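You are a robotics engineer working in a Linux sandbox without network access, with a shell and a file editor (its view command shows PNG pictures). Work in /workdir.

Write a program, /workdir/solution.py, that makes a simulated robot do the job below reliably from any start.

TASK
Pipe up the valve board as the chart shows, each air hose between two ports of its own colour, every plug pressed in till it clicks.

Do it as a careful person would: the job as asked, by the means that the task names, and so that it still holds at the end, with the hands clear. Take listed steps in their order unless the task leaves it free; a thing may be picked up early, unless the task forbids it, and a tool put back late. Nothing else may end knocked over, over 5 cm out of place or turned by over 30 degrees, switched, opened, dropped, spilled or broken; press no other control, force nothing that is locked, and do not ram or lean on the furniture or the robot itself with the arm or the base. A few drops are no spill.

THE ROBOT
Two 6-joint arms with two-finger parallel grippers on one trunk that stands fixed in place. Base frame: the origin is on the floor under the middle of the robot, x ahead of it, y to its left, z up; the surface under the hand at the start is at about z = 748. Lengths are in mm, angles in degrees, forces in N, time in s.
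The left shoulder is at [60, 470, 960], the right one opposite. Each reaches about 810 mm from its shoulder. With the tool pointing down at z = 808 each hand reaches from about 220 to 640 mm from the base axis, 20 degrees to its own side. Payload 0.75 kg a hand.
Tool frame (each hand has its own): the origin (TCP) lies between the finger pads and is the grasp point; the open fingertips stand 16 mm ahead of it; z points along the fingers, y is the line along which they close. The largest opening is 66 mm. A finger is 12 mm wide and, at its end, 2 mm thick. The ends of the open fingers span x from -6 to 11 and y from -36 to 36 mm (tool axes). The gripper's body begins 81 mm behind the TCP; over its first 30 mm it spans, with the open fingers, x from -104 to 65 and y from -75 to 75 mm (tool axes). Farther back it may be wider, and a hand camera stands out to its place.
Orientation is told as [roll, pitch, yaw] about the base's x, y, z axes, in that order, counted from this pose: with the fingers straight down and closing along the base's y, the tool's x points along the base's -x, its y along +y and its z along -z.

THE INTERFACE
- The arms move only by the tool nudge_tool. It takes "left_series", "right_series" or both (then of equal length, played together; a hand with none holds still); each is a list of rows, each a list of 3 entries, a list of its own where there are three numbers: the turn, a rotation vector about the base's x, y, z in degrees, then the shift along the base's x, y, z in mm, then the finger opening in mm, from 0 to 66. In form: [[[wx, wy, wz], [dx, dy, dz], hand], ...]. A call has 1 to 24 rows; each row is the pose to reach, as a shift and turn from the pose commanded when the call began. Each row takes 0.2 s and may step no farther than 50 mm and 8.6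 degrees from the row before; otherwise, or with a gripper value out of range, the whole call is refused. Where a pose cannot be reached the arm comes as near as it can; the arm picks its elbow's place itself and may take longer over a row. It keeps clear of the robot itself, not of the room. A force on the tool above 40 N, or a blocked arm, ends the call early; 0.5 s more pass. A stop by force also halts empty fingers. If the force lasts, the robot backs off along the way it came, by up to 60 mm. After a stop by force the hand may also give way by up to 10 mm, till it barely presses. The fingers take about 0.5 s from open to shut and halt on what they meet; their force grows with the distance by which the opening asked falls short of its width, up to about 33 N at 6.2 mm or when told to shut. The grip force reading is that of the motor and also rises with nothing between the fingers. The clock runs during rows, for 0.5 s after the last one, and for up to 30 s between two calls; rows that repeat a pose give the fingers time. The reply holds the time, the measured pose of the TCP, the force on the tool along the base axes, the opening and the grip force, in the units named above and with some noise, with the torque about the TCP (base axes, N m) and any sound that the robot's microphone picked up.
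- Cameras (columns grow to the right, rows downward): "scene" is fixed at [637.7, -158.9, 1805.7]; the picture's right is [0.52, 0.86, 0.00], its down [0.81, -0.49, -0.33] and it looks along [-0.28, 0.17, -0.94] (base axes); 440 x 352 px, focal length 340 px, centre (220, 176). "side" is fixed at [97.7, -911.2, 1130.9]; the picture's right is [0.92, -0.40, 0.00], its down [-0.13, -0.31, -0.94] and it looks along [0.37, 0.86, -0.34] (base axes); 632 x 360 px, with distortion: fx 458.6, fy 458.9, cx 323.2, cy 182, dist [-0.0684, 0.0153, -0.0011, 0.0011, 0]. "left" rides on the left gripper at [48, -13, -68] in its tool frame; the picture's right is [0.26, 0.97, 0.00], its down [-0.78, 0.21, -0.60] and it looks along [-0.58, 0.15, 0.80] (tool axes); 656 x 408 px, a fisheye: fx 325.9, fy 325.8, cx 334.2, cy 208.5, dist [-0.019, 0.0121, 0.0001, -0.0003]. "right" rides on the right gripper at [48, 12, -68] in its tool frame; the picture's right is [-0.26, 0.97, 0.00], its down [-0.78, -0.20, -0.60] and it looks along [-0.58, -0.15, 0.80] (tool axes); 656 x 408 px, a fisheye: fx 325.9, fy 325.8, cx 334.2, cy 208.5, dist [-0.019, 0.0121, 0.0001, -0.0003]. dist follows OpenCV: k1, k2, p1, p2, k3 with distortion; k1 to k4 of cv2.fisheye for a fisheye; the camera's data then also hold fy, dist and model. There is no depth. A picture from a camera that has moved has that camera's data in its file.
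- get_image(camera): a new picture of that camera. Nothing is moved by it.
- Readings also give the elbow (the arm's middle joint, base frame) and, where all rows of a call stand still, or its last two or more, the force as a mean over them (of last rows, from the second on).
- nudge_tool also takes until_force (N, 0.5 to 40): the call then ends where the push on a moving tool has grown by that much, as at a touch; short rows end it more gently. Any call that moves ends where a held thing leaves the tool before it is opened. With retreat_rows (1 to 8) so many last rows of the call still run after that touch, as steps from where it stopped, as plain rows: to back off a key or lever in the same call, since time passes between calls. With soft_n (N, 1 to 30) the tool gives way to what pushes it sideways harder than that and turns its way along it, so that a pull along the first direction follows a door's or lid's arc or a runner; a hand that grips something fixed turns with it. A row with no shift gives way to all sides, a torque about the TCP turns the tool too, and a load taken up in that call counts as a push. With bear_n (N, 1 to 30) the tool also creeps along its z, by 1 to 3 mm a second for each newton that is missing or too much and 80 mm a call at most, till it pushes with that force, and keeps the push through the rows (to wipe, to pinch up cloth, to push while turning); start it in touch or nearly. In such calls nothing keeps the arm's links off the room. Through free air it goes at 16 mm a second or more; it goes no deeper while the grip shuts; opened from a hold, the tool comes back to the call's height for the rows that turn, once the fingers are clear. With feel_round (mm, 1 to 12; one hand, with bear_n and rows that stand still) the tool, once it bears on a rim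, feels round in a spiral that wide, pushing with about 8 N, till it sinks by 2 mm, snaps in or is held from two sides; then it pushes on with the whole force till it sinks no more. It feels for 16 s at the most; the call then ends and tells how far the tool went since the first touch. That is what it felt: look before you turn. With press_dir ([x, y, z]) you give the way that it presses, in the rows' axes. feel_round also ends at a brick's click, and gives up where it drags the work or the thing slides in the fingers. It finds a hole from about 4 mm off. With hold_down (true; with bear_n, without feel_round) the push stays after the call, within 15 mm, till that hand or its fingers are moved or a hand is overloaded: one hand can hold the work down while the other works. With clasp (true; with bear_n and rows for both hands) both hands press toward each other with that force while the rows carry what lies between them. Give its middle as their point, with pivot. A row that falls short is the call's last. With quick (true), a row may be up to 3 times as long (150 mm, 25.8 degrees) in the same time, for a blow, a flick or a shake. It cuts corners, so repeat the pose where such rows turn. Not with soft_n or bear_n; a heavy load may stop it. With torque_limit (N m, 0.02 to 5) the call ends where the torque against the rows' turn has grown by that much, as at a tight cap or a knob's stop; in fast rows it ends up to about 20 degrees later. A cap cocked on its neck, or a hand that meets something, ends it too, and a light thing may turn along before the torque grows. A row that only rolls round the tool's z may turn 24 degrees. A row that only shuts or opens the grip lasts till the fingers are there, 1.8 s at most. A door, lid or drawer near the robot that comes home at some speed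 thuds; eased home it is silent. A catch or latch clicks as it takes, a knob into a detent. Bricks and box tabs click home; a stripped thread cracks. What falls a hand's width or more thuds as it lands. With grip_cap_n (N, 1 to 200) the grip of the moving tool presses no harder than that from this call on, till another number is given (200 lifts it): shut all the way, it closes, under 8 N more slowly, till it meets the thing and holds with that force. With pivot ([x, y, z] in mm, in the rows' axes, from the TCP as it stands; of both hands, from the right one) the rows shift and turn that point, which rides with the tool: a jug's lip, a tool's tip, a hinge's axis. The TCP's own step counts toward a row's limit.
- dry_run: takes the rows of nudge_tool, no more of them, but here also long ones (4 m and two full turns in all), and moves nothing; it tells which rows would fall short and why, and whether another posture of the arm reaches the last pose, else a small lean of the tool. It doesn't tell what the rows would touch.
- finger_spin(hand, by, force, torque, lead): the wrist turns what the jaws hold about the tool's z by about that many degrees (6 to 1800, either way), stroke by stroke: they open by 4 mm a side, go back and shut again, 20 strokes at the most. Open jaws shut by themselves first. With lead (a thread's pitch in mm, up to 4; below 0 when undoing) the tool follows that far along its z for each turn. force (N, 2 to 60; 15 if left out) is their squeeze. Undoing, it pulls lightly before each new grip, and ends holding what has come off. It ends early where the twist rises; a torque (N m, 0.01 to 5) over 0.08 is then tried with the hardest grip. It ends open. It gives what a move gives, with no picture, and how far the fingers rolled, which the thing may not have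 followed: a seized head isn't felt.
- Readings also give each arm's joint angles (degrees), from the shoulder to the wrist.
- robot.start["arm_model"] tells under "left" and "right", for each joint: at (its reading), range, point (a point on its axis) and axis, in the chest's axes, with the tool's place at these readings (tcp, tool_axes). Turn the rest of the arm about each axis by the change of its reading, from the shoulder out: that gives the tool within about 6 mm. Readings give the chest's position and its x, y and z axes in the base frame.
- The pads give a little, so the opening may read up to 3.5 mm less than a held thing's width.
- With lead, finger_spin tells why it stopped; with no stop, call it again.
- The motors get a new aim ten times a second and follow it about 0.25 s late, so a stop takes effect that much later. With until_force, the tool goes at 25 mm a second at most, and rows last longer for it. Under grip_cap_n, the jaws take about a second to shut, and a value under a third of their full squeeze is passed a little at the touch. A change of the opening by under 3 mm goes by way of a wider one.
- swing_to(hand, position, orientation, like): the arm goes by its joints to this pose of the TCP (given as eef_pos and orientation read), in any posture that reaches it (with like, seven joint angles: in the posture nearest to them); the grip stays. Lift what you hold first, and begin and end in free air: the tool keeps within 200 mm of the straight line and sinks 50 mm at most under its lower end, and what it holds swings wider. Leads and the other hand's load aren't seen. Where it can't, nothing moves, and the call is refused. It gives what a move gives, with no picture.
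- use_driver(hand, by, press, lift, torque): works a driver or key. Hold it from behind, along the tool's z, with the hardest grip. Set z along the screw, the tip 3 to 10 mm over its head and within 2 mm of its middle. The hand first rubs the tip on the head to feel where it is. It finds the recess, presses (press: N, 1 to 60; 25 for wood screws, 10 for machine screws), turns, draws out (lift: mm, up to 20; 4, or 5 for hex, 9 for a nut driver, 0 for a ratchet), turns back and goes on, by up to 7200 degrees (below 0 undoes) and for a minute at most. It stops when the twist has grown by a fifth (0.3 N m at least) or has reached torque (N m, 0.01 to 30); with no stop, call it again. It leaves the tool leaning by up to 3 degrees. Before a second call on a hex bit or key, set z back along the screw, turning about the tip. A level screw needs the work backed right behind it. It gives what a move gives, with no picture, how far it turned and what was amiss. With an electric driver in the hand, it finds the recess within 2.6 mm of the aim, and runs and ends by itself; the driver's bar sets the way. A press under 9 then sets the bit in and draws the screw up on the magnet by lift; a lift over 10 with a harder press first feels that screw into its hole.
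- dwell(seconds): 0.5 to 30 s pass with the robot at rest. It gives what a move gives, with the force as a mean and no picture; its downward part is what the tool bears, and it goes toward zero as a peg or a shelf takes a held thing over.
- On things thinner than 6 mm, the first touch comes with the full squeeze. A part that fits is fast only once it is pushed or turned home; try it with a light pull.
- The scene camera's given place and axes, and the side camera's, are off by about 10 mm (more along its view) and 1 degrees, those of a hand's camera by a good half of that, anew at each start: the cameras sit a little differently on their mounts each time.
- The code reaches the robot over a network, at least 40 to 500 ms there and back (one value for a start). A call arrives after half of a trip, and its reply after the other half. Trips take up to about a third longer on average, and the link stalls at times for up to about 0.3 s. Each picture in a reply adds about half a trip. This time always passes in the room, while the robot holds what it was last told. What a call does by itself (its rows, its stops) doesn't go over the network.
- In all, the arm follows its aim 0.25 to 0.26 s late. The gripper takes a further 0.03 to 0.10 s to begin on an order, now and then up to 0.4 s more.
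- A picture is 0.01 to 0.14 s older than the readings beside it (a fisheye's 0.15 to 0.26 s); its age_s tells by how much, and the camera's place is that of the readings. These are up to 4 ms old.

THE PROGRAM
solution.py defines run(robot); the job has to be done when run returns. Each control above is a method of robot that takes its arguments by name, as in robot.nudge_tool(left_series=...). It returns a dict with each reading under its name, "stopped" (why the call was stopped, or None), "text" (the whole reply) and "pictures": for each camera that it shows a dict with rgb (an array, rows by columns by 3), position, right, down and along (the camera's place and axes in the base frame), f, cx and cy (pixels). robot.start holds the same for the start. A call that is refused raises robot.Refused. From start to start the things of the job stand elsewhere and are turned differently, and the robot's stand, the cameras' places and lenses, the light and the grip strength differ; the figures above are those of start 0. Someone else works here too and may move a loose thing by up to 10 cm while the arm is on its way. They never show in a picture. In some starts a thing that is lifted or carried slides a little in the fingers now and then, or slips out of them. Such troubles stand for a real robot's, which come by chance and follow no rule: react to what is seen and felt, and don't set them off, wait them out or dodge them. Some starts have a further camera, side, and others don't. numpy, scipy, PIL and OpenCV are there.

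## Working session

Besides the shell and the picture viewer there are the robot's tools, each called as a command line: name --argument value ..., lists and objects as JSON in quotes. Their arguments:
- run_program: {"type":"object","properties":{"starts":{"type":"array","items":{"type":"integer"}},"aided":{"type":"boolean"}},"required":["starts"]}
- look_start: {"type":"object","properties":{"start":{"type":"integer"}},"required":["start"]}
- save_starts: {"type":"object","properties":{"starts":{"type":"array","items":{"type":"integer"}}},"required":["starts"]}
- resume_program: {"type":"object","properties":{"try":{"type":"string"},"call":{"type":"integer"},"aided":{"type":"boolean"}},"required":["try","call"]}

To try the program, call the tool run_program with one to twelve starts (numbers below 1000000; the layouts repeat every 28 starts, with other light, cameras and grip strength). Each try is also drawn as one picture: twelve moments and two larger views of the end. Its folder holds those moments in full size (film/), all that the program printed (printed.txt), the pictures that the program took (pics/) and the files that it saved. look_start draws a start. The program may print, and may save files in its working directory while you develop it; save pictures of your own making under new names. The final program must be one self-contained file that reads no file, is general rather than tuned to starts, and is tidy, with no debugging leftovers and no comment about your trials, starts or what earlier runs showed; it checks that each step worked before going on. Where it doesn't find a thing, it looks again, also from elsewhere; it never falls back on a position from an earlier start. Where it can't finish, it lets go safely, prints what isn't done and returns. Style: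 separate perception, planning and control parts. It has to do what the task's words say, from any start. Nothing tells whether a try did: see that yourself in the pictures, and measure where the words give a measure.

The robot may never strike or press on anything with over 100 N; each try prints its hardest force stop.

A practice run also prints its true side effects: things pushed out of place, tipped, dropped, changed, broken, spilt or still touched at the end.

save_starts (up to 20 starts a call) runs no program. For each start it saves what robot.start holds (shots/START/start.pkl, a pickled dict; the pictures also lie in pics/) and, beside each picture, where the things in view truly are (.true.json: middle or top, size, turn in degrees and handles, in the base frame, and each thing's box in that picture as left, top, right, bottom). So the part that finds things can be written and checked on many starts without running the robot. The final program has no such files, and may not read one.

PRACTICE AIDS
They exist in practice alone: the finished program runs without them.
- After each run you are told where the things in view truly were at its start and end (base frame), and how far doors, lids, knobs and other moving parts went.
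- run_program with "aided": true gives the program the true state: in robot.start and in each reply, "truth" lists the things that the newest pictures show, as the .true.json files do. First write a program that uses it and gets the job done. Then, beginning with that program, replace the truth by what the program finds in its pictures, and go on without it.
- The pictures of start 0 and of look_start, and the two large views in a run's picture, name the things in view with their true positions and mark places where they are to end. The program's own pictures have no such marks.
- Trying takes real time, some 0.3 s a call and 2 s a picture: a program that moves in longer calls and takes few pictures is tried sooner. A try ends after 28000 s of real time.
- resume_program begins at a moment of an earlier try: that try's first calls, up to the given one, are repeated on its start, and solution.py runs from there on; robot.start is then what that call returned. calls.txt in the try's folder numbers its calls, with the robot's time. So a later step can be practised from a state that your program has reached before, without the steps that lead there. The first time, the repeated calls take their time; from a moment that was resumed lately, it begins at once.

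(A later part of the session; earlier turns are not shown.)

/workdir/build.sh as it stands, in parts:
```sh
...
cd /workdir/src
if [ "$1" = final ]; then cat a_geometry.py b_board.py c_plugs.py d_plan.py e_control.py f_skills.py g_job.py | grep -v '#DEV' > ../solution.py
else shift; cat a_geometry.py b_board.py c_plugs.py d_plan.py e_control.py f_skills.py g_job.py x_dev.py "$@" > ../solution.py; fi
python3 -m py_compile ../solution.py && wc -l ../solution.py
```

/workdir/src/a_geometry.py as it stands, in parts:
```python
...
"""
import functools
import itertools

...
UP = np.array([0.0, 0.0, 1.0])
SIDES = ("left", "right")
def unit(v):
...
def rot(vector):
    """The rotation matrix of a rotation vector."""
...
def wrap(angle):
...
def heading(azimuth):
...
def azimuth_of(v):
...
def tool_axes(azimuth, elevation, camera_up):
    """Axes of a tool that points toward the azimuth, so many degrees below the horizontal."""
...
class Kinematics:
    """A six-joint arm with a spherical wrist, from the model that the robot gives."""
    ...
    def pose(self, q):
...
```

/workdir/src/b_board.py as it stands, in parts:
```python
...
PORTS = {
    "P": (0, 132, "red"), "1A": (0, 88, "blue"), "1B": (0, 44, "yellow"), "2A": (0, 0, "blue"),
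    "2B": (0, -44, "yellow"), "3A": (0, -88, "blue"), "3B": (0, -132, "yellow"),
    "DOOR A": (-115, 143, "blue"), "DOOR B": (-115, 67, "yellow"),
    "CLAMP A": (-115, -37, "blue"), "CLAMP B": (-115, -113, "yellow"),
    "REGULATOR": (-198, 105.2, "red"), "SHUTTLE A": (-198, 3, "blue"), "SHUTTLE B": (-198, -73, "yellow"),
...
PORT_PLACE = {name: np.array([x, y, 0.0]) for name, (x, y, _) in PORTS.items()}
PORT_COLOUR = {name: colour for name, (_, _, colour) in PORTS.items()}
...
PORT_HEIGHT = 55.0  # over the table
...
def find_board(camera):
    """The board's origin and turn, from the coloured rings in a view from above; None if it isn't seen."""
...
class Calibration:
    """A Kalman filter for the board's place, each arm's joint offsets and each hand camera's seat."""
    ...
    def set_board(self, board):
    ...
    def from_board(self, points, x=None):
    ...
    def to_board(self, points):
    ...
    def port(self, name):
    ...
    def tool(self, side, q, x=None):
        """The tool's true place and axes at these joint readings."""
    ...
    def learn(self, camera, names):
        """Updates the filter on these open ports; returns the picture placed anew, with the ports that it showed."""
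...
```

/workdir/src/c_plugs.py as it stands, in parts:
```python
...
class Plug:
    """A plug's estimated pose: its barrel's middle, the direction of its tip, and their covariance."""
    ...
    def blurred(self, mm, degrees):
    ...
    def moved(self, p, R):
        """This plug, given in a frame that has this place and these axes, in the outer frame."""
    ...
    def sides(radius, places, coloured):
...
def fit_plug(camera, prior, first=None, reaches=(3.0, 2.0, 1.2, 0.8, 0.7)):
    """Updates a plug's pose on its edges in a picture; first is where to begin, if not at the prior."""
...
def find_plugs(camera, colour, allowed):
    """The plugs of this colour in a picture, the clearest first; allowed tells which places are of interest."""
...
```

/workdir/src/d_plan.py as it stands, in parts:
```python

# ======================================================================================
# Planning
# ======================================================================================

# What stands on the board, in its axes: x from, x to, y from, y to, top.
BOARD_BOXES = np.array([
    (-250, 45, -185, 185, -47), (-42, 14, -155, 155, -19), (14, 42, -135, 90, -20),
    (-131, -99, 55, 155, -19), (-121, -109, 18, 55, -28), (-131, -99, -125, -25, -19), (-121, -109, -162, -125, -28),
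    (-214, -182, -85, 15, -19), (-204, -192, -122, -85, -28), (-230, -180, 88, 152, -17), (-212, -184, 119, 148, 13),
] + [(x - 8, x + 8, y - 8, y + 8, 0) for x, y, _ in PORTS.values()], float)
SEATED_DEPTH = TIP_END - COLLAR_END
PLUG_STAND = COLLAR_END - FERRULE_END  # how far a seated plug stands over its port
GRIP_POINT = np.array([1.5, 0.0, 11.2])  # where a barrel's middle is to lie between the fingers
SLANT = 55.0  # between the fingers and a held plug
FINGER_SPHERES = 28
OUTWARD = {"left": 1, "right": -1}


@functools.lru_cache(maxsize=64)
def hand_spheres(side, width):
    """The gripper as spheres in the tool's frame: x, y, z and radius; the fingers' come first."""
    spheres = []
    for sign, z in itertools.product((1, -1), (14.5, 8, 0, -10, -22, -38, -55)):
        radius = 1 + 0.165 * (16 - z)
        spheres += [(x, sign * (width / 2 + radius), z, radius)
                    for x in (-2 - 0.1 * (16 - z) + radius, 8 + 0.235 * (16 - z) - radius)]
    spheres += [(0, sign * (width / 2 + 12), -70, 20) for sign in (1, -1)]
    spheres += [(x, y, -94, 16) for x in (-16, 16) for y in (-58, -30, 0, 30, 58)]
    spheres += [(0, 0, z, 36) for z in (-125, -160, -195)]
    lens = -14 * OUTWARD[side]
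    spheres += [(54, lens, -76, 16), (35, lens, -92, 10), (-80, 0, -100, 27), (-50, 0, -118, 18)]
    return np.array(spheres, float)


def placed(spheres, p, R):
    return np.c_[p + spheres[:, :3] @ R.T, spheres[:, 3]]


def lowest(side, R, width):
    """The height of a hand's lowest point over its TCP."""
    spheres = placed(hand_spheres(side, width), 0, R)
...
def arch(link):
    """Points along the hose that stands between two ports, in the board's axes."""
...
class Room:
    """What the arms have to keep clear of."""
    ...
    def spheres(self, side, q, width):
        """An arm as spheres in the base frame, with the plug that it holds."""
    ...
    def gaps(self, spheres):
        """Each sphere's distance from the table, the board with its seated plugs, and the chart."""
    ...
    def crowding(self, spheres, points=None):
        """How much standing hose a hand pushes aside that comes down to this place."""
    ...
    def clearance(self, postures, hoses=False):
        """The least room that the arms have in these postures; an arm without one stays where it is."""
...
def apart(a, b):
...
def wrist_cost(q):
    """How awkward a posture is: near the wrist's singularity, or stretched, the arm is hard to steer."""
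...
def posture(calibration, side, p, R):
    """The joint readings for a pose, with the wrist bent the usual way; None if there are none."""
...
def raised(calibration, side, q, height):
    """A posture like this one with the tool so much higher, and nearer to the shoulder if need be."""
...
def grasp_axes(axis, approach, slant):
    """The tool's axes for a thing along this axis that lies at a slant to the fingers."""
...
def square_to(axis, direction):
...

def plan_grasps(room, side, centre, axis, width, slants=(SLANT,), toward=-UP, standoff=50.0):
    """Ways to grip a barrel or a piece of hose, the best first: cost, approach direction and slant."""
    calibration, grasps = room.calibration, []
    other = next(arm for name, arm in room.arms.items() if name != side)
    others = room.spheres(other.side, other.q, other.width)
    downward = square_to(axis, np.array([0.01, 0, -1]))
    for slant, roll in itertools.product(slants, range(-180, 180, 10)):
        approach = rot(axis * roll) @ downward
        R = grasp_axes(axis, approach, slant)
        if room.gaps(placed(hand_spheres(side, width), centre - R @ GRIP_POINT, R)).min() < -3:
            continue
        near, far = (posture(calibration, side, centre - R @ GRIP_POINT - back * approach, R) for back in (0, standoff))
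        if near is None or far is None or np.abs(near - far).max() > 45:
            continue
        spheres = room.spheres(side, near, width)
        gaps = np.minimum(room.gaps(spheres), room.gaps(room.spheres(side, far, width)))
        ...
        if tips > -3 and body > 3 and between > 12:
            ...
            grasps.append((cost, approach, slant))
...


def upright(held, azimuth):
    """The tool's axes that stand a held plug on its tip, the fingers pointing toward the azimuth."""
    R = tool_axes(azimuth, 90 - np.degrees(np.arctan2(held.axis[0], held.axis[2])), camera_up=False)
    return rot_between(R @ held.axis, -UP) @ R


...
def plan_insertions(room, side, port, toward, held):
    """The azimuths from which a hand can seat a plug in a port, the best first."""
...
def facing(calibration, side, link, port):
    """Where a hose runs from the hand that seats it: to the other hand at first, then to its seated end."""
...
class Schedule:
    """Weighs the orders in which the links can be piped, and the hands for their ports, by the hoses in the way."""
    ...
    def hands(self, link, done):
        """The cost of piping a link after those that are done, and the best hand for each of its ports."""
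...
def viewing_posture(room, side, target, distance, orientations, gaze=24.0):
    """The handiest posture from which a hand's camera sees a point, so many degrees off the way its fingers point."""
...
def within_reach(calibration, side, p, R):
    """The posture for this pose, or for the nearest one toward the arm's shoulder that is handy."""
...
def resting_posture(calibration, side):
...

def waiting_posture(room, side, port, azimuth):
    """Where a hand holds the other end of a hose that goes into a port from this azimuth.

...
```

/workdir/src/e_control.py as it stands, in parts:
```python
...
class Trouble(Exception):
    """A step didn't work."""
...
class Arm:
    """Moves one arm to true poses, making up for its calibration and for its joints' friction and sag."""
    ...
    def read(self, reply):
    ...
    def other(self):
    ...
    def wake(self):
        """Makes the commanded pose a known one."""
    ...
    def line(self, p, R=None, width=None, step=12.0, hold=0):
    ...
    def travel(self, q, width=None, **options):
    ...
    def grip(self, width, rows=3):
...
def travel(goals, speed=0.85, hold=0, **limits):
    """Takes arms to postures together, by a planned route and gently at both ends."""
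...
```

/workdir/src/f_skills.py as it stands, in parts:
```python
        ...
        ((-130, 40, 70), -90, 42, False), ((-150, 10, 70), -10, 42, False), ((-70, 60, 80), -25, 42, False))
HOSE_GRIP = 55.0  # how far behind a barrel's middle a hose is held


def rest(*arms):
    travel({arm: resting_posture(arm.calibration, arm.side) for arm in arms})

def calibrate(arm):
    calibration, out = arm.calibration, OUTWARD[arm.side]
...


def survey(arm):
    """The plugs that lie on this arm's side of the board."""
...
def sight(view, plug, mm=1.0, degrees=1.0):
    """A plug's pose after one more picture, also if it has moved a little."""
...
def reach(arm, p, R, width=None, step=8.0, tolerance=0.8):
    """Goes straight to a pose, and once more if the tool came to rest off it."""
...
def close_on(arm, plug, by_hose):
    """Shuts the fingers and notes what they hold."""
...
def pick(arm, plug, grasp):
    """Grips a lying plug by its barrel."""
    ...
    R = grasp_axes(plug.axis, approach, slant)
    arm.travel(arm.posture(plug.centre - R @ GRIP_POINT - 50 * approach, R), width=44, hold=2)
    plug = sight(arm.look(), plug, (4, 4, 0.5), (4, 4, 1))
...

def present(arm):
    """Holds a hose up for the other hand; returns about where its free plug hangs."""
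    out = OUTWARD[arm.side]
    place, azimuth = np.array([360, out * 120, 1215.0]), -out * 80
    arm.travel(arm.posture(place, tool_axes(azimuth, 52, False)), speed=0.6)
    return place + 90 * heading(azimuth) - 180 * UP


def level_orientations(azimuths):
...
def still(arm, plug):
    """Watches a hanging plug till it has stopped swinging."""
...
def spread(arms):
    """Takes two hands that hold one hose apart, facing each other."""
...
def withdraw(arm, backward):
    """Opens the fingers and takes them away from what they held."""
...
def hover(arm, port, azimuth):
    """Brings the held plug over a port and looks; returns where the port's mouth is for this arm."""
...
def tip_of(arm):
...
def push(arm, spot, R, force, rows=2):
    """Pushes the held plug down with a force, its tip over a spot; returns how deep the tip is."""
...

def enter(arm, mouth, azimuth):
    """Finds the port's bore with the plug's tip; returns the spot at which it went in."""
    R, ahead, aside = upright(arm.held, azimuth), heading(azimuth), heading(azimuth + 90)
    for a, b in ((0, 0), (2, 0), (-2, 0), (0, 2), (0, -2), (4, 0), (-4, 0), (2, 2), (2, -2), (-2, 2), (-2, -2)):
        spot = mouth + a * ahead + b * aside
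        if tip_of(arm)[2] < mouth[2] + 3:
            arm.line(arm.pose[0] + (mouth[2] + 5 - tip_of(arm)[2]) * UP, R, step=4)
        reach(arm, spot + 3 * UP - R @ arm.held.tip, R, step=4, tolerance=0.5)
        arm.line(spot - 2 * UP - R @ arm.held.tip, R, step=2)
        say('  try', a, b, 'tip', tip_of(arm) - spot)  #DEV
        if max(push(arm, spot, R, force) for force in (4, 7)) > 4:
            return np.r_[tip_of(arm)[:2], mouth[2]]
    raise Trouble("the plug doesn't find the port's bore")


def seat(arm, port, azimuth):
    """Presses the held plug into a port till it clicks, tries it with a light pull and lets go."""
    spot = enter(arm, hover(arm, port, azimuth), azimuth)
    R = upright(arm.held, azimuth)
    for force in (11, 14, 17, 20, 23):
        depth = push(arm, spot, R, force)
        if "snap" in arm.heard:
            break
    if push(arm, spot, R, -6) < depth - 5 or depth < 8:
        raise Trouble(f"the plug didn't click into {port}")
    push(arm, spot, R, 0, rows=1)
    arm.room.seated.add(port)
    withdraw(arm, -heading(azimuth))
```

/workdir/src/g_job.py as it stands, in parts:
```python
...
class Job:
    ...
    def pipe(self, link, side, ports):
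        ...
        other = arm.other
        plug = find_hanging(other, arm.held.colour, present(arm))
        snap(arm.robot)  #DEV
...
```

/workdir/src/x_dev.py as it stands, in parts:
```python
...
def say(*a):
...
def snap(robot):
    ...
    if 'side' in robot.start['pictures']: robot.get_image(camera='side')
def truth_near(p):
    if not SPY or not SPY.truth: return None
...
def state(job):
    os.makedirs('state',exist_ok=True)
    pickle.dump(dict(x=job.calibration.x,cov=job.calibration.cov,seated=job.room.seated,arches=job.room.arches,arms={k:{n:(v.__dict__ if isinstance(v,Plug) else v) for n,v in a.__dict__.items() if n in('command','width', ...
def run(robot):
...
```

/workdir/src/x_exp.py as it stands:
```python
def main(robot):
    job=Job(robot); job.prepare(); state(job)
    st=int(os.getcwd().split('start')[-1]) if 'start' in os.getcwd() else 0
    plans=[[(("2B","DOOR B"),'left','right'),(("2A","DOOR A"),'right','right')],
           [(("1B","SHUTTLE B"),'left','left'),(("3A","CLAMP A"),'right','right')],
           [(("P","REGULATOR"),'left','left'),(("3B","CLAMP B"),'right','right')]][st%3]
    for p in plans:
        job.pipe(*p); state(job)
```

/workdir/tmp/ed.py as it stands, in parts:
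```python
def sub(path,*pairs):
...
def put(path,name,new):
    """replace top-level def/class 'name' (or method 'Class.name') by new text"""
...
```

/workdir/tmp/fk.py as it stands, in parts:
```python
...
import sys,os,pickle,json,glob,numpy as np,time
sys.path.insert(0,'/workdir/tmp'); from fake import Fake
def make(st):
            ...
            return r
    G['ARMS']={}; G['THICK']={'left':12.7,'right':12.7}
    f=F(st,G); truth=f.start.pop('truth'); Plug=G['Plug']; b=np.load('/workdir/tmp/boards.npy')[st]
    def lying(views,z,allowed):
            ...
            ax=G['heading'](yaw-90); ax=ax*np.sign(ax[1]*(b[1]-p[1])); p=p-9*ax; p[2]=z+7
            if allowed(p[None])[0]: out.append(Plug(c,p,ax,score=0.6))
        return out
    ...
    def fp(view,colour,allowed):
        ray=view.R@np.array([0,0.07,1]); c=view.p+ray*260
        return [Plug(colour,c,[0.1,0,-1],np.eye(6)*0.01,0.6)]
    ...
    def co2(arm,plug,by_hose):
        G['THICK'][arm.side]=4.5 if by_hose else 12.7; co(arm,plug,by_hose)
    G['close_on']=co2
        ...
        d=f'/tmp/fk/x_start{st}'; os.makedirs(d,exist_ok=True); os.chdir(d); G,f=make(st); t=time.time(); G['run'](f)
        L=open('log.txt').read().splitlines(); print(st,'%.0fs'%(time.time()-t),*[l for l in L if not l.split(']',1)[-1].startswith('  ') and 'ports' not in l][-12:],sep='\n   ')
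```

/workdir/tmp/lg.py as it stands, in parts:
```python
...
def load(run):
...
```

```bash
cd /workdir && cat > tmp/e2.py <<'E'
import sys; sys.path.insert(0,'/workdir/tmp')
from ed import *
sub('d_plan.py','toward=-UP, standoff=50.0):','toward=-UP, other_q=None):',
 'others = room.spheres(other.side, other.q, other.width)','others = room.spheres(other.side, other.q if other_q is None else other_q, other.width)',
 'for back in (0, standoff))','for back in (0, STANDOFF))',
 'FINGER_SPHERES = 28\n','HOSE_GRIP = 55.0  # how far behind a barrel\'s middle a hose is held\nSTANDOFF = 50.0  # from where a hand takes its last look at what it is to grip\nFINGER_SPHERES = 28\n',
 '''def upright(held, azimuth):
    """The tool's axes that stand a held plug on its tip, the fingers pointing toward the azimuth."""
    R = tool_axes(azimuth, 90 - np.degrees(np.arctan2(held.axis[0], held.axis[2])), camera_up=False)
''','''def slant_of(held):
    return np.degrees(np.arctan2(held.axis[0], held.axis[2]))


def well_held(held):
    """Whether a barrel lies between the fingers so that they can press it home."""
    return abs(held.centre[0] - GRIP_POINT[0]) < 6 and 2 < held.centre[2] < 14 and abs(slant_of(held) - SLANT) < 12


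def grip_spot(plug, by_hose):
    return plug.centre - HOSE_GRIP * by_hose * plug.axis


def upright(held, azimuth):
    """The tool's axes that stand a held plug on its tip, the fingers pointing toward the azimuth."""
    R = tool_axes(azimuth, 90 - slant_of(held), camera_up=False)
''')
put('d_plan.py','waiting_posture','''
def dangling_posture(calibration, side, held, place, azimuth):
    """A posture from which a hose droops forward, clear of the hand; and about where its free plug then hangs."""
    R = tool_axes(azimuth, 107 - slant_of(held), False)
    return within_reach(calibration, side, np.array(place, float), R), place + 92 * heading(azimuth) - 180 * UP


def presenting_posture(calibration, side, held):
    return dangling_posture(calibration, side, held, (340, OUTWARD[side] * 130, 1215), -OUTWARD[side] * 45)


def waiting_posture(room, side, port, azimuth):
    """Where a hand holds the other end of a hose that goes into a port from this azimuth.

    The hands face each other with little slack between them, so that the hose can't fall behind a gripper."""
    calibration, arm = room.calibration, room.arms[side]
    spans = ((170, 170), (145, 205), (120, 225)) if arm.by_hose else ((225, 130), (197, 170), (160, 210))
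    options = []
    for turn, look, (distance, height) in itertools.product(range(-60, 61, 20), (0, -25, 25), spans):
        p = calibration.port(port) + distance * heading(azimuth + turn) + height * UP
        q = posture(calibration, side, p, tool_axes(azimuth + turn + 180 + look, 58, False))
        if q is not None and room.gaps(room.spheres(side, q, arm.width)).min() > 25:
            cost = wrist_cost(q) + 2 * room.crowding(room.spheres(side, q, arm.width)) + max(0, q[4] - 70) / 10
            options.append((cost + abs(turn) / 40 + abs(look) / 20 + height / 100, q))
    return min(options, key=lambda option: option[0], default=(0, None))[1]


def offering_posture(room, side, port):
    """Where a hand offers the free end of a hose that is seated in a port, and the way that the other hand comes."""
    calibration, arm, out = room.calibration, room.arms[side], OUTWARD[side]
    options = []
    for bearing, azimuth in itertools.product(range(100, 261, 20), (-110, -80, -50)):
        R, toward = upright(arm.held, out * azimuth), heading(bearing - 90 * out)
        centre = calibration.port(port) + 125 * heading(bearing) + 155 * UP
        q = posture(calibration, side, centre - R @ arm.held.centre, R)
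        if q is not None and room.gaps(room.spheres(side, q, arm.width)).min() > 25:
            grasps = plan_grasps(room, arm.other.side, centre + HOSE_GRIP * (not arm.by_hose) * UP, -UP, 40, toward=toward, other_q=q)
            if grasps:
                cost = wrist_cost(q) + room.crowding(room.spheres(side, q, arm.width)) + abs(wrap(bearing + 180 - out * azimuth)) / 60
                options.append((cost + grasps[0][0], q, toward))
    return min(options, key=lambda option: option[0], default=(0, None, None))[1:]
''')
sub('f_skills.py',"HOSE_GRIP = 55.0  # how far behind a barrel's middle a hose is held\n",'''# Where a plug's tip tries for the bore, ahead and aside of where that is seen.
PROBES = sorted(((2.2 * (i + j / 2) - 1, 1.9 * j) for i in range(-2, 3) for j in range(-2, 3) if abs(i + j) < 3),
                key=lambda probe: np.hypot(probe[0] + 1.3, 1.2 * probe[1]))
# The presses on a plug that is in its bore: force, and how far the hand leans ahead and aside to free it.
PRESSES = ((11, 0, 0), (14, 0.5, 0), (17, 1, 0), (17, 4, 0), (17, 1, 3), (17, 1, -3), (17, -2, 0),
           (21, 2, 0), (21, 6, 0), (21, 2, 4), (21, 2, -4), (25, 2, 0))
''','plug.centre - R @ GRIP_POINT - 50 * approach, R), width=44','plug.centre - R @ GRIP_POINT - STANDOFF * approach, R), width=44')
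put('f_skills.py','lift','''
def lift(arm, height):
    """Raises a plug from where it lies, tilting its tip up so that whatever lies on its hose slides off."""
    calibration, (p, R) = arm.calibration, arm.pose
    arm.line(p + 30 * UP)
    q = within_reach(calibration, arm.side, p + height * UP, rot(25 * unit(np.cross(R @ arm.held.axis, UP))) @ R)
    arm.travel(q if q is not None and np.abs(q - arm.q).max() < 70 else raised(calibration, arm.side, arm.q, height))


def dangle(arm):
    """Takes a lifted hose up on the hand's own side, till it hangs free."""
    out = OUTWARD[arm.side]
    place = (380, arm.calibration.from_board([0, out * 330, 0])[1], 1215)
    arm.travel(dangling_posture(arm.calibration, arm.side, arm.held, place, -out * 45)[0], speed=0.7)


def lay_down(arm):
    """Lays a hose that one hand holds out on the table, on that hand's side."""
    calibration, out = arm.calibration, OUTWARD[arm.side]
    dangle(arm)
    R = grasp_axes(heading(-out * 90), -UP, slant_of(arm.held))
    for y, height in ((460, 400), (400, 200), (250, 40), (250, 12)):
        p = calibration.from_board([-110, out * y, height - PORT_HEIGHT]) - R @ GRIP_POINT
        arm.travel(within_reach(calibration, arm.side, p, R), speed=0.6)
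    withdraw(arm, UP)
''')
put('f_skills.py','present','''
def present(arm):
    """Holds a hose up for the other hand; returns about where its free plug hangs."""
    q, hanging = presenting_posture(arm.calibration, arm.side, arm.held)
    arm.travel(q, speed=0.6)
    return hanging
''')
put('f_skills.py','find_hanging','''
def find_hanging(arm, expected):
    """Looks for the free plug of the hose that the other hand holds up, from up to three sides."""
    held, inward = arm.other.held.moved(*arm.other.pose), -OUTWARD[arm.side]

    def near(points):
        return ((np.linalg.norm(points[:, :2] - expected[:2], axis=1) < 190) & (np.abs(points[:, 2] - expected[2]) < 130)
                & (np.linalg.norm(points - held.centre, axis=1) > 60))

    for azimuths, gaze in (((60, 45, 75), 18), ((25, 40, 10), 28), ((90, 75, 105), 8)):
        arm.travel(viewing_posture(arm.room, arm.side, expected, 260, level_orientations(inward * np.array(azimuths)), gaze), width=66, hold=2)
        view = arm.look()
        plugs = find_plugs(view, held.colour, near)
        for p in plugs: say('  hanging', p.centre, p.axis, 'score %.2f' % p.score, 'rel', p.centre - arm.other.pose[0], 'truth', truth_near(p))  #DEV
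        if plugs:
            axis = 0.22 * unit((held.centre - plugs[0].centre) * [1, 1, 0]) - UP
            return fit_plug(view, Plug(held.colour, plugs[0].centre, axis).blurred(20, 8), plugs[0])
    raise Trouble(f"the {held.colour} hose doesn't hang free")
''')
put('f_skills.py','take','''
def take(arm, plug, by_hose, toward):
    """Grips a hanging plug by its barrel, or by the hose behind it, coming about that way."""
    def aim():
        way = square_to(plug.axis, approach)
        R = grasp_axes(plug.axis, way, SLANT)
        return grip_spot(plug, by_hose) - R @ GRIP_POINT + (8 if by_hose else 2) * way, R, way

    grasps = plan_grasps(arm.room, arm.side, grip_spot(plug, by_hose), plug.axis, 44, toward=toward)
    if not grasps:
        raise Trouble(f"the {arm.side} hand can't get at the plug")
    approach = grasps[0][1]
    say('  grasp', azimuth_of(approach), grasps[0][0], 'toward', azimuth_of(toward))  #DEV
    sideways = level_orientations(azimuth_of(approach) + np.array([45, -45, 30, -30, 0]))
    arm.travel(viewing_posture(arm.room, arm.side, plug.centre, 170, sideways), width=66, hold=2)
    plug = still(arm, sight(arm.look(), plug, 3, 3))
    p, R, way = aim()
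    arm.travel(arm.posture(p - STANDOFF * way, R), width=50, hold=2)
    plug = sight(arm.look(), plug)
    for _ in range(3):
        p, R, way = aim()
        reach(arm, p, R, 36, tolerance=1.5)
        if by_hose:
            break
        arm.grip(36, rows=1)
        plug = sight(arm.look(), plug, 2 + 3 * np.abs(way), 2)
        if np.linalg.norm(aim()[0] - arm.pose[0]) < 3.5:
            break
    close_on(arm, plug, by_hose)


def hand_over(arm, by_hose):
    """Has the other hand take the free end of the hose that this one holds."""
    taker = arm.other
    plug = find_hanging(taker, present(arm))
    snap(arm.robot)  #DEV
    across = unit(np.cross(UP, plug.centre - arm.pose[0]))
    take(taker, plug, by_hose, across * np.sign(across @ (plug.centre - taker.kinematics.pivots[1])))


def let_hang(arm):
    """Lets go of one end of a hose that both hands hold, at the place where it will hang."""
    keeper, azimuth = arm.other, -OUTWARD[arm.side] * 50
    spread(arm.room.arms.values())
    q, hanging = presenting_posture(arm.calibration, keeper.side, keeper.held)
    R = upright(arm.held, azimuth)
    travel({keeper: q, arm: arm.posture(hanging - R @ arm.held.centre, R)}, speed=0.6, tether=(100, 310))
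    withdraw(arm, -heading(azimuth))


def pass_on(arm, port):
    """Has the other hand take over the free end of a hose that is seated in a port."""
    q, toward = offering_posture(arm.room, arm.side, port)
    arm.travel(q, speed=0.6)
    snap(arm.robot)  #DEV
    take(arm.other, arm.held.moved(*arm.pose).blurred(4, 4), not arm.by_hose, toward)
    snap(arm.robot)  #DEV
    withdraw(arm, -unit(arm.pose[1][:, 2] * [1, 1, 0]))
''')
put('f_skills.py','enter','''
def enter(arm, mouth, azimuth):
    """Finds the port's bore with the plug's tip; returns the spot at which it went in."""
    R, ahead, aside = upright(arm.held, azimuth), heading(azimuth), heading(azimuth + 90)
    for a, b in PROBES:
        spot = mouth + a * ahead + b * aside
        if tip_of(arm)[2] < mouth[2] + 3:
            arm.line(arm.pose[0] + (mouth[2] + 5 - tip_of(arm)[2]) * UP, R, step=4)
        reach(arm, spot + 3 * UP - R @ arm.held.tip, R, step=4, tolerance=0.5)
        arm.line(spot - 2 * UP - R @ arm.held.tip, R, step=2)
        say('  try %.1f %.1f' % (a, b), 'tip', tip_of(arm) - spot)  #DEV
        if tip_of(arm)[2] > mouth[2] + 5:
            return None
        if max(push(arm, spot, R, force) for force in (4, 7)) > 4:
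            return spot
    return None


def press_home(arm, spot, azimuth):
    """Presses the plug harder and harder, rocking it, till it clicks; tells whether a light pull finds it fast."""
    R, ahead, aside = upright(arm.held, azimuth), heading(azimuth), heading(azimuth + 90)
    for force, a, b in PRESSES:
        push(arm, spot + a * ahead + b * aside, R, force)
        if "snap" in arm.heard:
            break
    depths = [push(arm, spot, R, -5) for _ in range(2 if "snap" in arm.heard else 4)]
    push(arm, spot, R, 0, rows=1)
    return depths[-1] > 6 and depths[0] - depths[-1] < 2
''')
put('f_skills.py','seat','''
def seat(arm, port, azimuth):
    """Presses the held plug into a port till it clicks, and lets go."""
    spot = enter(arm, hover(arm, port, azimuth), azimuth)
    if spot is None or not press_home(arm, spot, azimuth):
        arm.line(arm.pose[0] + 30 * UP, step=5)
        raise Trouble(f"the plug didn't click into {port}")
    arm.room.seated.add(port)
    withdraw(arm, -heading(azimuth))
''')
open('/workdir/src/g_job.py','w').write('''

# ======================================================================================
# The job
# ======================================================================================

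LINKS = [("2A", "DOOR A"), ("2B", "DOOR B"), ("1B", "SHUTTLE B"), ("1A", "SHUTTLE A"), ("3A", "CLAMP A"), ("3B", "CLAMP B"), ("P", "REGULATOR")]


class Job:
    """Does step by step what the hands' holds and the seated plugs call for next."""

    def __init__(self, robot):
        self.calibration = Calibration(robot.start, {side: Kinematics(robot.start, side) for side in SIDES})
        self.room = Room(self.calibration)
        self.arms = {side: Arm(robot, side, self.room) for side in SIDES}
        self.links, self.schedule = [], None
        self.link, self.hands = None, None  # the link in work, and the side of the hand for each of its ports
        self.lying = {}  # for each side the plugs last seen there
        self.missed = []  # places of plugs whose picking went wrong
        self.picked = None
        self.failures = 0  # since the last plug was picked or seated

    @property
    def done(self):
        return frozenset(link for link in self.links if self.room.seated.issuperset(link))

    @property
    def holders(self):
        return [arm for arm in self.arms.values() if arm.held is not None]

    def prepare(self):
        calibration, (left, right) = self.calibration, self.arms.values()
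        views = [calibration.view(arm.side, arm.robot.start["pictures"][arm.side], arm.q) for arm in (right, left)]
        calibration.set_board(find_board(views[0]))
        for view in views:
            calibration.learn(view, PORTS)
        for arm in (left, right):
            arm.wake()
        rest(left)
        for arm in (right, left):
            calibrate(arm)
            rest(arm)
        say('calibrated', calibration.x[:4])  #DEV
        self.links = LINKS
        self.schedule = Schedule(self.room, self.links)

    def choices(self):
        """Each way to begin a link with a plug that has been seen: cost, link, side, plug and grasp."""
        done = self.done
        for side, plugs in self.lying.items():
            for plug in plugs:
                links = [link for link in self.links if link not in done and PORT_COLOUR[link[0]] == plug.colour]
                grasps = plan_grasps(self.room, side, plug.centre, plug.axis, 22, (SLANT, 65, 45)) if links else []
                for link in links if grasps else []:
                    cost = self.schedule.cost(link, done) + grasps[0][0] / 2 - 3 * plug.score
                    cost += 10 * (not plug.uncovered) + 1.5 * max(0, 8 - plug.room)
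                    cost += 8 * sum(np.linalg.norm(plug.centre - place) < 20 for place in self.missed)
                    cost += 3 * (OUTWARD[side] * PORT_PLACE[link[1]][1] < 0)
                    yield cost, link, side, plug, grasps[0]

    def fetch(self):
        """Chooses the next link and a hose for it, and lifts that by one plug."""
        for side, arm in self.arms.items():
            if side not in self.lying:
                self.lying[side] = survey(arm)
                rest(arm)
        choices = sorted(self.choices(), key=lambda choice: choice[0])
        for c in choices[:3]: say('  choice %.1f' % c[0], c[1], c[2], c[3].centre, c[4][0])  #DEV
        if not choices:
            self.lying.clear()
            raise Trouble("no hose is to be had")
        _, self.link, side, plug, grasp = choices[0]
        self.hands = self.schedule.hands(self.link, self.done)[1]
        say('LINK', self.link, self.hands, side, plug.centre, grasp)  #DEV
        del self.lying[side]
        self.picked = plug.centre
        pick(self.arms[side], plug, grasp)
        self.failures = 0
        lift(self.arms[side], 280)
        snap(self.arms[side].robot)  #DEV
        dangle(self.arms[side])

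    def plug_in(self, arm, port):
        azimuths = plan_insertions(self.room, arm.side, port, facing(self.calibration, arm.side, self.link, port), arm.held)
        if not azimuths:
            raise Trouble(f"the {arm.side} hand can't reach {port}")
        azimuth = azimuths[self.failures // 2 % len(azimuths)]
        say('SEAT', arm.side, port, azimuths[:4])  #DEV
        R = upright(arm.held, azimuth)
        goals = {arm: arm.posture(self.calibration.port(port) + 55 * UP - R @ arm.held.tip, R)}
        if arm.other.held is not None:
            goals[arm.other] = waiting_posture(self.room, arm.other.side, port, azimuth)
        travel(goals, speed=0.6, tether=(150, 310) if arm.other.held is not None else None)
        snap(arm.robot)  #DEV
        seat(arm, port, azimuth)
        self.failures = 0
        if self.link in self.done:
            self.room.arches[self.link] = arch(self.link)
        rest(arm)
        snap(arm.robot)  #DEV

    def first_end(self):
        """Gets the hose into both hands, each with the hold that it needs, and seats its first plug."""
        holders = self.holders
        unfit = [arm for arm in holders if arm.by_hose != (arm.side not in self.hands) or not (arm.by_hose or well_held(arm.held))]
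        if not holders:
            self.fetch()
        elif len(holders) == 1 and self.failures > 1:
            self.missed.append(self.picked)
            self.lying.pop(holders[0].side, None)
            lay_down(holders[0])
            rest(*self.arms.values())
        elif len(holders) == 1:
            hand_over(holders[0], by_hose=holders[0].other.side not in self.hands)
        elif unfit or self.failures > 3:
            let_hang(unfit[0] if unfit else self.arms[self.hands[0]])
            self.failures = 0
        else:
            if not self.failures:
                spread(holders)
            self.plug_in(self.arms[self.hands[0]], self.link[0])

    def second_end(self):
        """Gets the free plug of a half-seated hose into the hand that is to seat it, and seats it."""
        holders = self.holders
        if not holders:
            raise SystemError("loose end")
        if holders[0].by_hose:
            pass_on(holders[0], self.link[0])
            rest(holders[0])
        else:
            self.plug_in(holders[0], self.link[1])

    def step(self):
        if self.link is not None and self.link[0] in self.room.seated and self.link not in self.done:
            self.second_end()
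        else:
            self.first_end()

    def recover(self):
        """Takes empty hands out of the way after a step has gone wrong."""
        if not self.holders:
            self.lying.clear()
            if self.picked is not None:
                self.missed.append(self.picked)
        for arm in self.arms.values():
            if arm.held is None:
                with contextlib.suppress(Trouble):
                    retire(arm)

    def work(self):
        troubles = 0
        while len(self.done) < len(self.links) and troubles < 8:
            state(self)  #DEV
            try:
                self.step()
            except Trouble as trouble:
                print("Trying again:", trouble)
                say('TROUBLE', trouble)  #DEV
                snap(self.arms["left"].robot)  #DEV
                troubles, self.failures = troubles + 1, self.failures + 1
                self.recover()
''')
sub('a_geometry.py','import functools\n','import contextlib\nimport functools\n')
sub('f_skills.py','''def calibrate(arm):''','''def retire(arm):
    """Takes an empty hand to its rest from wherever it is, backing out first if it is among things."""
    q = resting_posture(arm.calibration, arm.side)
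    if np.abs(q - arm.q).max() > 5:
        if arm.room.clearance({arm.side: arm.q}, hoses=True) < 25 or arm.other.held is not None:
            withdraw(arm, -arm.pose[1][:, 2])
        arm.travel(q)


def calibrate(arm):''')
open('/workdir/src/x_exp.py','w').write('''def main(robot):
    job=Job(robot); job.prepare(); job.work(); state(job); say('DONE',len(job.done))
''')
sub('x_dev.py',"seated=job.room.seated,","seated=job.room.seated,link=job.link,hands=job.hands,")
E
python3 tmp/e2.py && ./build.sh dev x_exp.py && python3 - <<'E'
s=open('/workdir/tmp/fk.py').read()
s=s.replace("            if allowed(p[None])[0]: out.append","            if allowed(p[None])[0] and not any(c==c2 and np.linalg.norm(p-p2)<75 for c2,p2 in G['GONE']): out.append")
s=s.replace("G['ARMS']={};","G['ARMS']={}; G['GONE']=[];")
s=s.replace("        G['THICK'][arm.side]=4.5","        if plug.centre[2]<770: G['GONE'].append((plug.colour,plug.centre))\n        G['THICK'][arm.side]=4.5")
s=s.replace("ray=view.R@np.array([0,0.07,1]); c=view.p+ray*260","ray=view.tool[1]@G['rot']([0,-18,0])[:,2]; c=view.p+ray*260")
s=s.replace("and 'ports' not in l][-12:]","and 'ports' not in l and 'SEAT' not in l and 'calibrated' not in l][-14:]").replace("*[l for l in L","*[l[:110] for l in L")
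open('/workdir/tmp/fk.py','w').write(s)
E
export OMP_NUM_THREADS=1; (python3 tmp/fk.py 0 13 > tmp/a.txt 2>&1 & python3 tmp/fk.py 19 24 > tmp/b.txt 2>&1; wait); cat tmp/a.txt tmp/b.txt | cut -c1-130
```

```text
1867 ../solution.py
0
   94s
   [51 96s] LINK ('2A', 'DOOR A') ('right', 'left') left [385.56 231.86 744.31] (np.float64(1.4657650677300305), 
   [130 198s] LINK ('2B', 'DOOR B') ('right', 'left') left [458.25 205.91 744.31] (np.float64(1.65091921020056), 
   [209 305s] LINK ('3A', 'CLAMP A') ('right', 'left') right [ 413.94 -300.95  744.31] (np.float64(1.408545892441
   [288 414s] LINK ('3B', 'CLAMP B') ('right', 'left') right [ 297.48 -335.65  744.31] (np.float64(1.112206145964
   [367 524s] LINK ('1B', 'SHUTTLE B') ('left', 'right') right [ 546.78 -341.32  744.31] (np.float64(1.6354018256
   [444 632s] LINK ('1A', 'SHUTTLE A') ('left', 'right') left [590.   215.   744.31] (np.float64(5.73952292748745
   [523 740s] LINK ('P', 'REGULATOR') ('left', 'right') left [260.66 231.99 744.31] (np.float64(1.185763441539485
   [594 831s] DONE 7
   [594 831s] END cpu 82
Trying again: a pose is out of reach
Trying again: a pose is out of reach
Trying again: there is no clear way
Trying again: there is no clear way
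Trying again: there is no clear way
Trying again: there is no clear way
Trying again: there is no clear way
Trying again: there is no clear way
13
   70s
   [53 107s] LINK ('2A', 'DOOR A') ('right', 'left') left [365.94 188.95 750.88] (np.float64(1.564425050554219), 
   [132 208s] LINK ('2B', 'DOOR B') ('right', 'left') left [447.31 163.99 750.88] (np.float64(1.7844205746601707)
   [211 313s] LINK ('3A', 'CLAMP A') ('right', 'left') right [ 402.52 -399.65  750.88] (np.float64(1.355069122521
   [293 434s] LINK ('3B', 'CLAMP B') ('right', 'right') right [ 287.56 -462.86  750.88] (np.float64(0.97709623713
   [320 475s] TROUBLE a pose is out of reach
   [322 475s] TROUBLE a pose is out of reach
   [350 507s] TROUBLE there is no clear way
   [362 519s] TROUBLE there is no clear way
   [374 530s] TROUBLE there is no clear way
   [386 542s] TROUBLE there is no clear way
   [398 553s] TROUBLE there is no clear way
   [410 564s] TROUBLE there is no clear way
   [416 571s] DONE 3
   [416 571s] END cpu 149
Trying again: a pose is out of reach
Trying again: a pose is out of reach
Trying again: a pose is out of reach
Trying again: a pose is out of reach
Trying again: a pose is out of reach
Trying again: a pose is out of reach
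Trying again: a pose is out of reach
Trying again: a pose is out of reach
19
   69s
   [128 203s] LINK ('2A', 'DOOR A') ('right', 'left') left [411.9  188.93 752.62] (np.float64(1.718839559492703),
   [208 306s] LINK ('2B', 'DOOR B') ('right', 'left') left [510.72 177.83 752.62] (np.float64(1.779144198025483),
   [287 414s] LINK ('3A', 'CLAMP A') ('right', 'left') right [ 434.18 -394.73  752.62] (np.float64(1.283941019811
   [364 517s] LINK ('3B', 'CLAMP B') ('right', 'right') right [ 605.15 -418.28  752.62] (np.float64(1.67976409893
   [390 558s] TROUBLE a pose is out of reach
   [392 558s] TROUBLE a pose is out of reach
   [394 558s] TROUBLE a pose is out of reach
   [396 558s] TROUBLE a pose is out of reach
   [420 591s] TROUBLE a pose is out of reach
   [422 591s] TROUBLE a pose is out of reach
   [424 591s] TROUBLE a pose is out of reach
   [426 591s] TROUBLE a pose is out of reach
   [428 591s] DONE 4
   [428 591s] END cpu 59
Trying again: a pose is out of reach
Trying again: a pose is out of reach
Trying again: a pose is out of reach
Trying again: a pose is out of reach
Trying again: a pose is out of reach
Trying again: a pose is out of reach
Trying again: a pose is out of reach
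Trying again: a pose is out of reach
24
   69s
   [128 209s] LINK ('2A', 'DOOR A') ('right', 'left') left [408.1  141.93 746.08] (np.float64(1.7266255766776524)
   [206 311s] LINK ('2B', 'DOOR B') ('right', 'left') left [499.47 189.99 746.08] (np.float64(1.7924245258904319)
   [285 420s] LINK ('3A', 'CLAMP A') ('right', 'left') right [ 456.69 -392.99  746.08] (np.float64(1.405184596399
   [362 526s] LINK ('3B', 'CLAMP B') ('right', 'right') right [ 600.79 -387.16  746.08] (np.float64(1.69139029189
   [388 567s] TROUBLE a pose is out of reach
   [390 567s] TROUBLE a pose is out of reach
   [392 567s] TROUBLE a pose is out of reach
   [394 567s] TROUBLE a pose is out of reach
   [418 600s] TROUBLE a pose is out of reach
   [420 600s] TROUBLE a pose is out of reach
   [422 600s] TROUBLE a pose is out of reach
   [424 600s] TROUBLE a pose is out of reach
   [426 600s] DONE 4
   [426 600s] END cpu 121
```

```bash
cd /workdir && cat > tmp/t12.py <<'E'
exec(open('/workdir/tmp/dv.py').read())
exec(open('/workdir/src/e_control.py').read())
B=np.load('/workdir/tmp/boards.npy')
for st in (13,19,24):
    start=pickle.load(open(f'/workdir/shots/{st}/start.pkl','rb'))
    C=Calibration(start,{k:Kinematics(start,k) for k in SIDES}); C.set_board(B[st])
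    print(st,B[st].round(), 'min board y reachable by left (q3>=15), x=0,-60,-120,-180')
    for el in (58,45,35,25):
        s='  el %d'%el
        for h in (170,220):
          for az in (-90,-70,-50):
            row=[]
            for x in (0,-60,-120,-180):
                ys=[y for y in range(-200,150,10) if (q:=posture(C,'left',C.from_board([x,y,h]),tool_axes(az,el,False))) is not None and q[2]>12]
                row.append(min(ys) if ys else 999)
            s+=' | h%d az%d '%(h,az)+','.join('%d'%r for r in row)
        print(s)
print(C.kinematics['left'].limits, C.kinematics['left'].pivots, C.kinematics['left'].tcp)
E
python3 tmp/t12.py
```

```text
13 [515. -93. 795.  -2.] min board y reachable by left (q3>=15), x=0,-60,-120,-180
  el 58 | h170 az-90 110,40,-20,-60 | h170 az-70 70,10,-30,-70 | h170 az-50 60,10,-30,-60 | h220 az-90 140,60,10,-40 | h220 az-70 100,30,-10,-50 | h220 az-50 80,30,-10,-40
  el 45 | h170 az-90 60,-10,-60,-100 | h170 az-70 10,-40,-80,-120 | h170 az-50 0,-50,-80,-110 | h220 az-90 80,10,-40,-80 | h220 az-70 30,-20,-70,-100 | h220 az-50 20,-30,-60,-90
  el 35 | h170 az-90 20,-40,-90,-130 | h170 az-70 -30,-80,-120,-150 | h170 az-50 -40,-80,-110,-130 | h220 az-90 40,-30,-80,-120 | h220 az-70 -10,-60,-100,-130 | h220 az-50 -20,-70,-100,-120
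  el 25 | h170 az-90 0,-70,-120,-150 | h170 az-70 -50,-100,-140,-170 | h170 az-50 -60,-100,-130,-160 | h220 az-90 10,-60,-110,-140 | h220 az-70 -40,-90,-130,-160 | h220 az-50 -60,-90,-120,-150
19 [ 587. -139.  795.   -5.] min board y reachable by left (q3>=15), x=0,-60,-120,-180
  el 58 | h170 az-90 999,999,90,30 | h170 az-70 999,130,60,10 | h170 az-50 999,120,60,10 | h220 az-90 999,999,120,50 | h220 az-70 999,999,90,30 | h220 az-50 999,140,80,30
  el 45 | h170 az-90 999,130,40,-20 | h170 az-70 999,70,10,-40 | h170 az-50 120,50,0,-40 | h220 az-90 999,999,70,0 | h220 az-70 999,90,30,-20 | h220 az-50 999,70,20,-20
  el 35 | h170 az-90 999,90,10,-50 | h170 az-70 110,30,-30,-80 | h170 az-50 80,10,-30,-70 | h220 az-90 999,110,30,-30 | h220 az-70 140,50,-10,-60 | h220 az-50 100,30,-20,-60
  el 25 | h170 az-90 999,60,-20,-70 | h170 az-70 80,0,-60,-100 | h170 az-50 50,-10,-60,-90 | h220 az-90 999,80,0,-60 | h220 az-70 90,10,-50,-90 | h220 az-50 60,0,-50,-90
24 [ 583. -108.  795.    3.] min board y reachable by left (q3>=15), x=0,-60,-120,-180
  el 58 | h170 az-90 999,120,60,20 | h170 az-70 999,90,40,0 | h170 az-50 130,80,30,0 | h220 az-90 999,999,90,40 | h220 az-70 999,110,60,20 | h220 az-50 999,100,50,20
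  el 45 | h170 az-90 999,80,20,-20 | h170 az-70 100,40,-10,-50 | h170 az-50 70,20,-20,-40 | h220 az-90 999,100,40,-10 | h220 az-70 120,60,10,-30 | h220 az-50 90,40,0,-30
  el 35 | h170 az-90 130,50,-10,-50 | h170 az-70 60,0,-40,-80 | h170 az-50 30,-10,-50,-70 | h220 az-90 999,70,10,-40 | h220 az-70 80,20,-30,-60 | h220 az-50 50,0,-30,-60
  el 25 | h170 az-90 100,30,-30,-70 | h170 az-70 30,-30,-70,-100 | h170 az-50 10,-40,-70,-100 | h220 az-90 120,40,-20,-60 | h220 az-70 40,-10,-60,-90 | h220 az-50 20,-30,-60,-90
[[-175.  175.]
 [-104.   70.]
 [   2.  178.]
 [-175.  175.]
 [-105.  126.]
 [-175.  175.]] [[  60.2   470.    912.  ]
 [  60.2   470.    960.  ]
 [ 119.77  470.   1259.95]
 [ 119.69  470.04 1459.93]
 [ 119.69  469.99 1560.01]
 [ 119.73  470.   1664.82]] [ 119.72  470.03 1759.82]
```

```bash
cd /workdir && cat > tmp/e3.py <<'E'
import sys; sys.path.insert(0,'/workdir/tmp')
from ed import *
put('d_plan.py','waiting_posture','''
def tethered_postures(room, side, port, bearings, elevations):
    """Postures in which a hand holds up one end of a hose, with little slack, while the other is at a port.

    Each comes with its cost and the hand's bearing from the port."""
    calibration, width = room.calibration, room.arms[side].width
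    for bearing, (distance, height), look, elevation in itertools.product(bearings, TETHER_SPANS, range(-60, 61, 30), elevations):
        p = calibration.port(port) + distance * heading(bearing) + height * UP
        q = posture(calibration, side, p, tool_axes(bearing + 180 + look, elevation, False))
        if q is not None and q[2] > 10:
            spheres = room.spheres(side, q, width)
            if room.gaps(spheres).min() > 25:
                yield wrist_cost(q) + 2 * room.crowding(spheres) + max(0, q[4] - 70) / 10 + abs(look) / 25, bearing, q


def waiting_posture(room, side, port, azimuth, other_q):
    """Where a hand holds the other end of a hose that goes into a port from this azimuth.

    The hands face each other, so that the hose can't fall behind a gripper."""
    arm = room.arms[side]
    others = room.spheres(arm.other.side, other_q, arm.other.width)
    options = [(cost + ((bearing - azimuth) / 45) ** 2, q)
               for cost, bearing, q in tethered_postures(room, side, port, azimuth + np.arange(-75, 76, 15), (55, 35))
               if apart(room.spheres(side, q, arm.width), others) > 90]
    return min(options, key=lambda option: option[0], default=(0, None))[1]
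''')
put('d_plan.py','offering_posture','''
def offering_posture(room, side, port):
    """Where a hand offers the free end of a hose that is seated in a port, and the way that the other hand comes."""
    arm, options = room.arms[side], []
    postures = tethered_postures(room, side, port, range(105, 256, 15), [90 - slant_of(arm.held)])
    for cost, bearing, q in sorted(postures, key=lambda option: option[0])[:25]:
        plug, toward = arm.held.moved(*room.calibration.tool(side, q)), heading(bearing - 90 * OUTWARD[side])
        grasps = plan_grasps(room, arm.other.side, grip_spot(plug, not arm.by_hose), plug.axis, 40, toward=toward, other_q=q)
        options += [(cost + grasp[0], q, toward) for grasp in grasps[:1]]
    return min(options, key=lambda option: option[0], default=(0, None, None))[1:]
''')
sub('d_plan.py','FINGER_SPHERES = 28\n','TETHER_SPANS = ((125, 220), (160, 205), (195, 180), (225, 150))  # from a port to its hose\'s free end: out and up\nFINGER_SPHERES = 28\n')
sub('g_job.py','waiting_posture(self.room, arm.other.side, port, azimuth)','waiting_posture(self.room, arm.other.side, port, azimuth, goals[arm])',
 "        travel(goals, speed=0.6, tether=(150, 310)","        for a, q in goals.items(): say('  goal', a.side, q is not None and where(a, q))  #DEV\n        travel(goals, speed=0.6, tether=(110, 310)")
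sub('f_skills.py',"    q, toward = offering_posture(arm.room, arm.side, port)\n","    q, toward = offering_posture(arm.room, arm.side, port)\n    say('  offer', q is not None and where(arm, q))  #DEV\n")
sub('x_dev.py','def truth_near',"""def where(arm,q):
    p,R=arm.calibration.tool(arm.side,q); return '%s az %.0f el %.0f q %s'%(arm.calibration.to_board(p).round(),azimuth_of(R[:,2]),-np.degrees(np.arcsin(R[2,2])),q.round())
def truth_near""")
sub('g_job.py','''                print("Trying again:", trouble)\n''','')
E
python3 tmp/e3.py && ./build.sh dev x_exp.py; export OMP_NUM_THREADS=1; (python3 tmp/fk.py 13 > tmp/a.txt 2>&1 & python3 tmp/fk.py 19 > tmp/b.txt 2>&1; wait); for s in 13 19; do grep -E 'LINK|TROUBLE|goal|offer|grasp|DONE|END|Error' /tmp/fk/x_start$s/log.txt | cut -c1-120| sed 's/  */ /g' | awk '/3B/{f=1} f' | head -24; done
```

```text
1876 ../solution.py
[293 434s] LINK ('3B', 'CLAMP B') ('right', 'right') right [ 287.56 -462.86 750.88] (np.float64(0.9770962371329628), ar
[311 460s] grasp -47.11882675775309 0.8451126473967279 toward -45.32128497394071
[320 475s] goal right [ 0. -140. 88.] az 90 el 36 q [ 7. 35. 90. 65. 65. -117.]
[320 475s] goal left [ -6. 63. 180.] az -90 el 35 q [ 38. 59. 25. 46. 64. -61.]
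[340 502s] offer [-172. -39. 180.] az -30 el 35 q [ 74. 47. 48. -48. 51. 64.]
[344 509s] grasp 69.64764286503916 5.223771198954147 toward 59.99999999999999
[347 513s] TROUBLE there is no clear way
[353 520s] offer [-172. -39. 180.] az -30 el 35 q [ 74. 47. 48. -48. 51. 64.]
[356 521s] grasp 73.49205859072494 5.149686050946148 toward 59.99999999999999
[359 525s] TROUBLE there is no clear way
[365 532s] offer [-172. -39. 180.] az -30 el 35 q [ 74. 47. 48. -48. 51. 64.]
[368 533s] grasp 73.48584019426495 5.149193203887405 toward 59.99999999999999
[371 536s] TROUBLE there is no clear way
[377 544s] offer [-172. -39. 180.] az -30 el 35 q [ 74. 47. 48. -48. 51. 64.]
[380 544s] grasp 73.48583969867582 5.149193164743734 toward 59.99999999999999
[383 548s] TROUBLE there is no clear way
[389 555s] offer [-172. -39. 180.] az -30 el 35 q [ 74. 47. 48. -48. 51. 64.]
[392 556s] grasp 73.4858396464568 5.149193160607249 toward 59.99999999999999
[395 560s] TROUBLE there is no clear way
[401 567s] offer [-172. -39. 180.] az -30 el 35 q [ 74. 47. 48. -48. 51. 64.]
[404 568s] grasp 73.48583959429902 5.149193156473128 toward 59.99999999999999
[407 572s] TROUBLE there is no clear way
[413 579s] offer [-172. -39. 180.] az -30 el 35 q [ 74. 47. 48. -48. 51. 64.]
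[416 580s] grasp 73.48583954213878 5.14919315234009 toward 59.99999999999999
[364 520s] LINK ('3B', 'CLAMP B') ('right', 'right') right [ 605.15 -418.28 752.62] (np.float64(1.6797640989351843), ar
[381 546s] grasp -47.22200336098419 0.8917290806037612 toward -45.42524483969542
[390 561s] goal right [ 0. -140. 90.] az 90 el 35 q [ 4. 43. 74. 59. 72. -109.]
[390 561s] goal left [-124. 56. 150.] az -60 el 55 q [ 53. 43. 52. 2. 51. -14.]
[410 586s] offer [-174. -45. 180.] az -30 el 35 q [ 71. 54. 35. -46. 52. 51.]
[413 590s] grasp 65.83666280788078 5.937869819318712 toward 59.99999999999999
[416 594s] TROUBLE there is no clear way
[422 601s] offer [-174. -45. 180.] az -30 el 35 q [ 71. 54. 35. -46. 52. 51.]
[425 602s] grasp 73.39285693563917 5.741238798403723 toward 59.99999999999999
[428 606s] TROUBLE there is no clear way
[434 613s] offer [-174. -45. 180.] az -30 el 35 q [ 71. 54. 35. -46. 52. 51.]
[437 614s] grasp 73.37553910165657 5.739582097124201 toward 59.99999999999999
[440 617s] TROUBLE there is no clear way
[446 625s] offer [-174. -45. 180.] az -30 el 35 q [ 71. 54. 35. -46. 52. 51.]
[449 625s] grasp 73.37552485177984 5.739580733395286 toward 59.99999999999999
[452 629s] TROUBLE there is no clear way
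[458 636s] offer [-174. -45. 180.] az -30 el 35 q [ 71. 54. 35. -46. 52. 51.]
[461 637s] grasp 73.37552487632873 5.739580735743242 toward 59.99999999999999
[464 641s] TROUBLE there is no clear way
[470 648s] offer [-174. -45. 180.] az -30 el 35 q [ 71. 54. 35. -46. 52. 51.]
[473 649s] grasp 73.37552489880045 5.739580737890442 toward 59.99999999999999
[476 653s] TROUBLE there is no clear way
[482 660s] offer [-174. -45. 180.] az -30 el 35 q [ 71. 54. 35. -46. 52. 51.]
[485 661s] grasp 73.37552492129107 5.7395807400394725 toward 59.99999999999999
```

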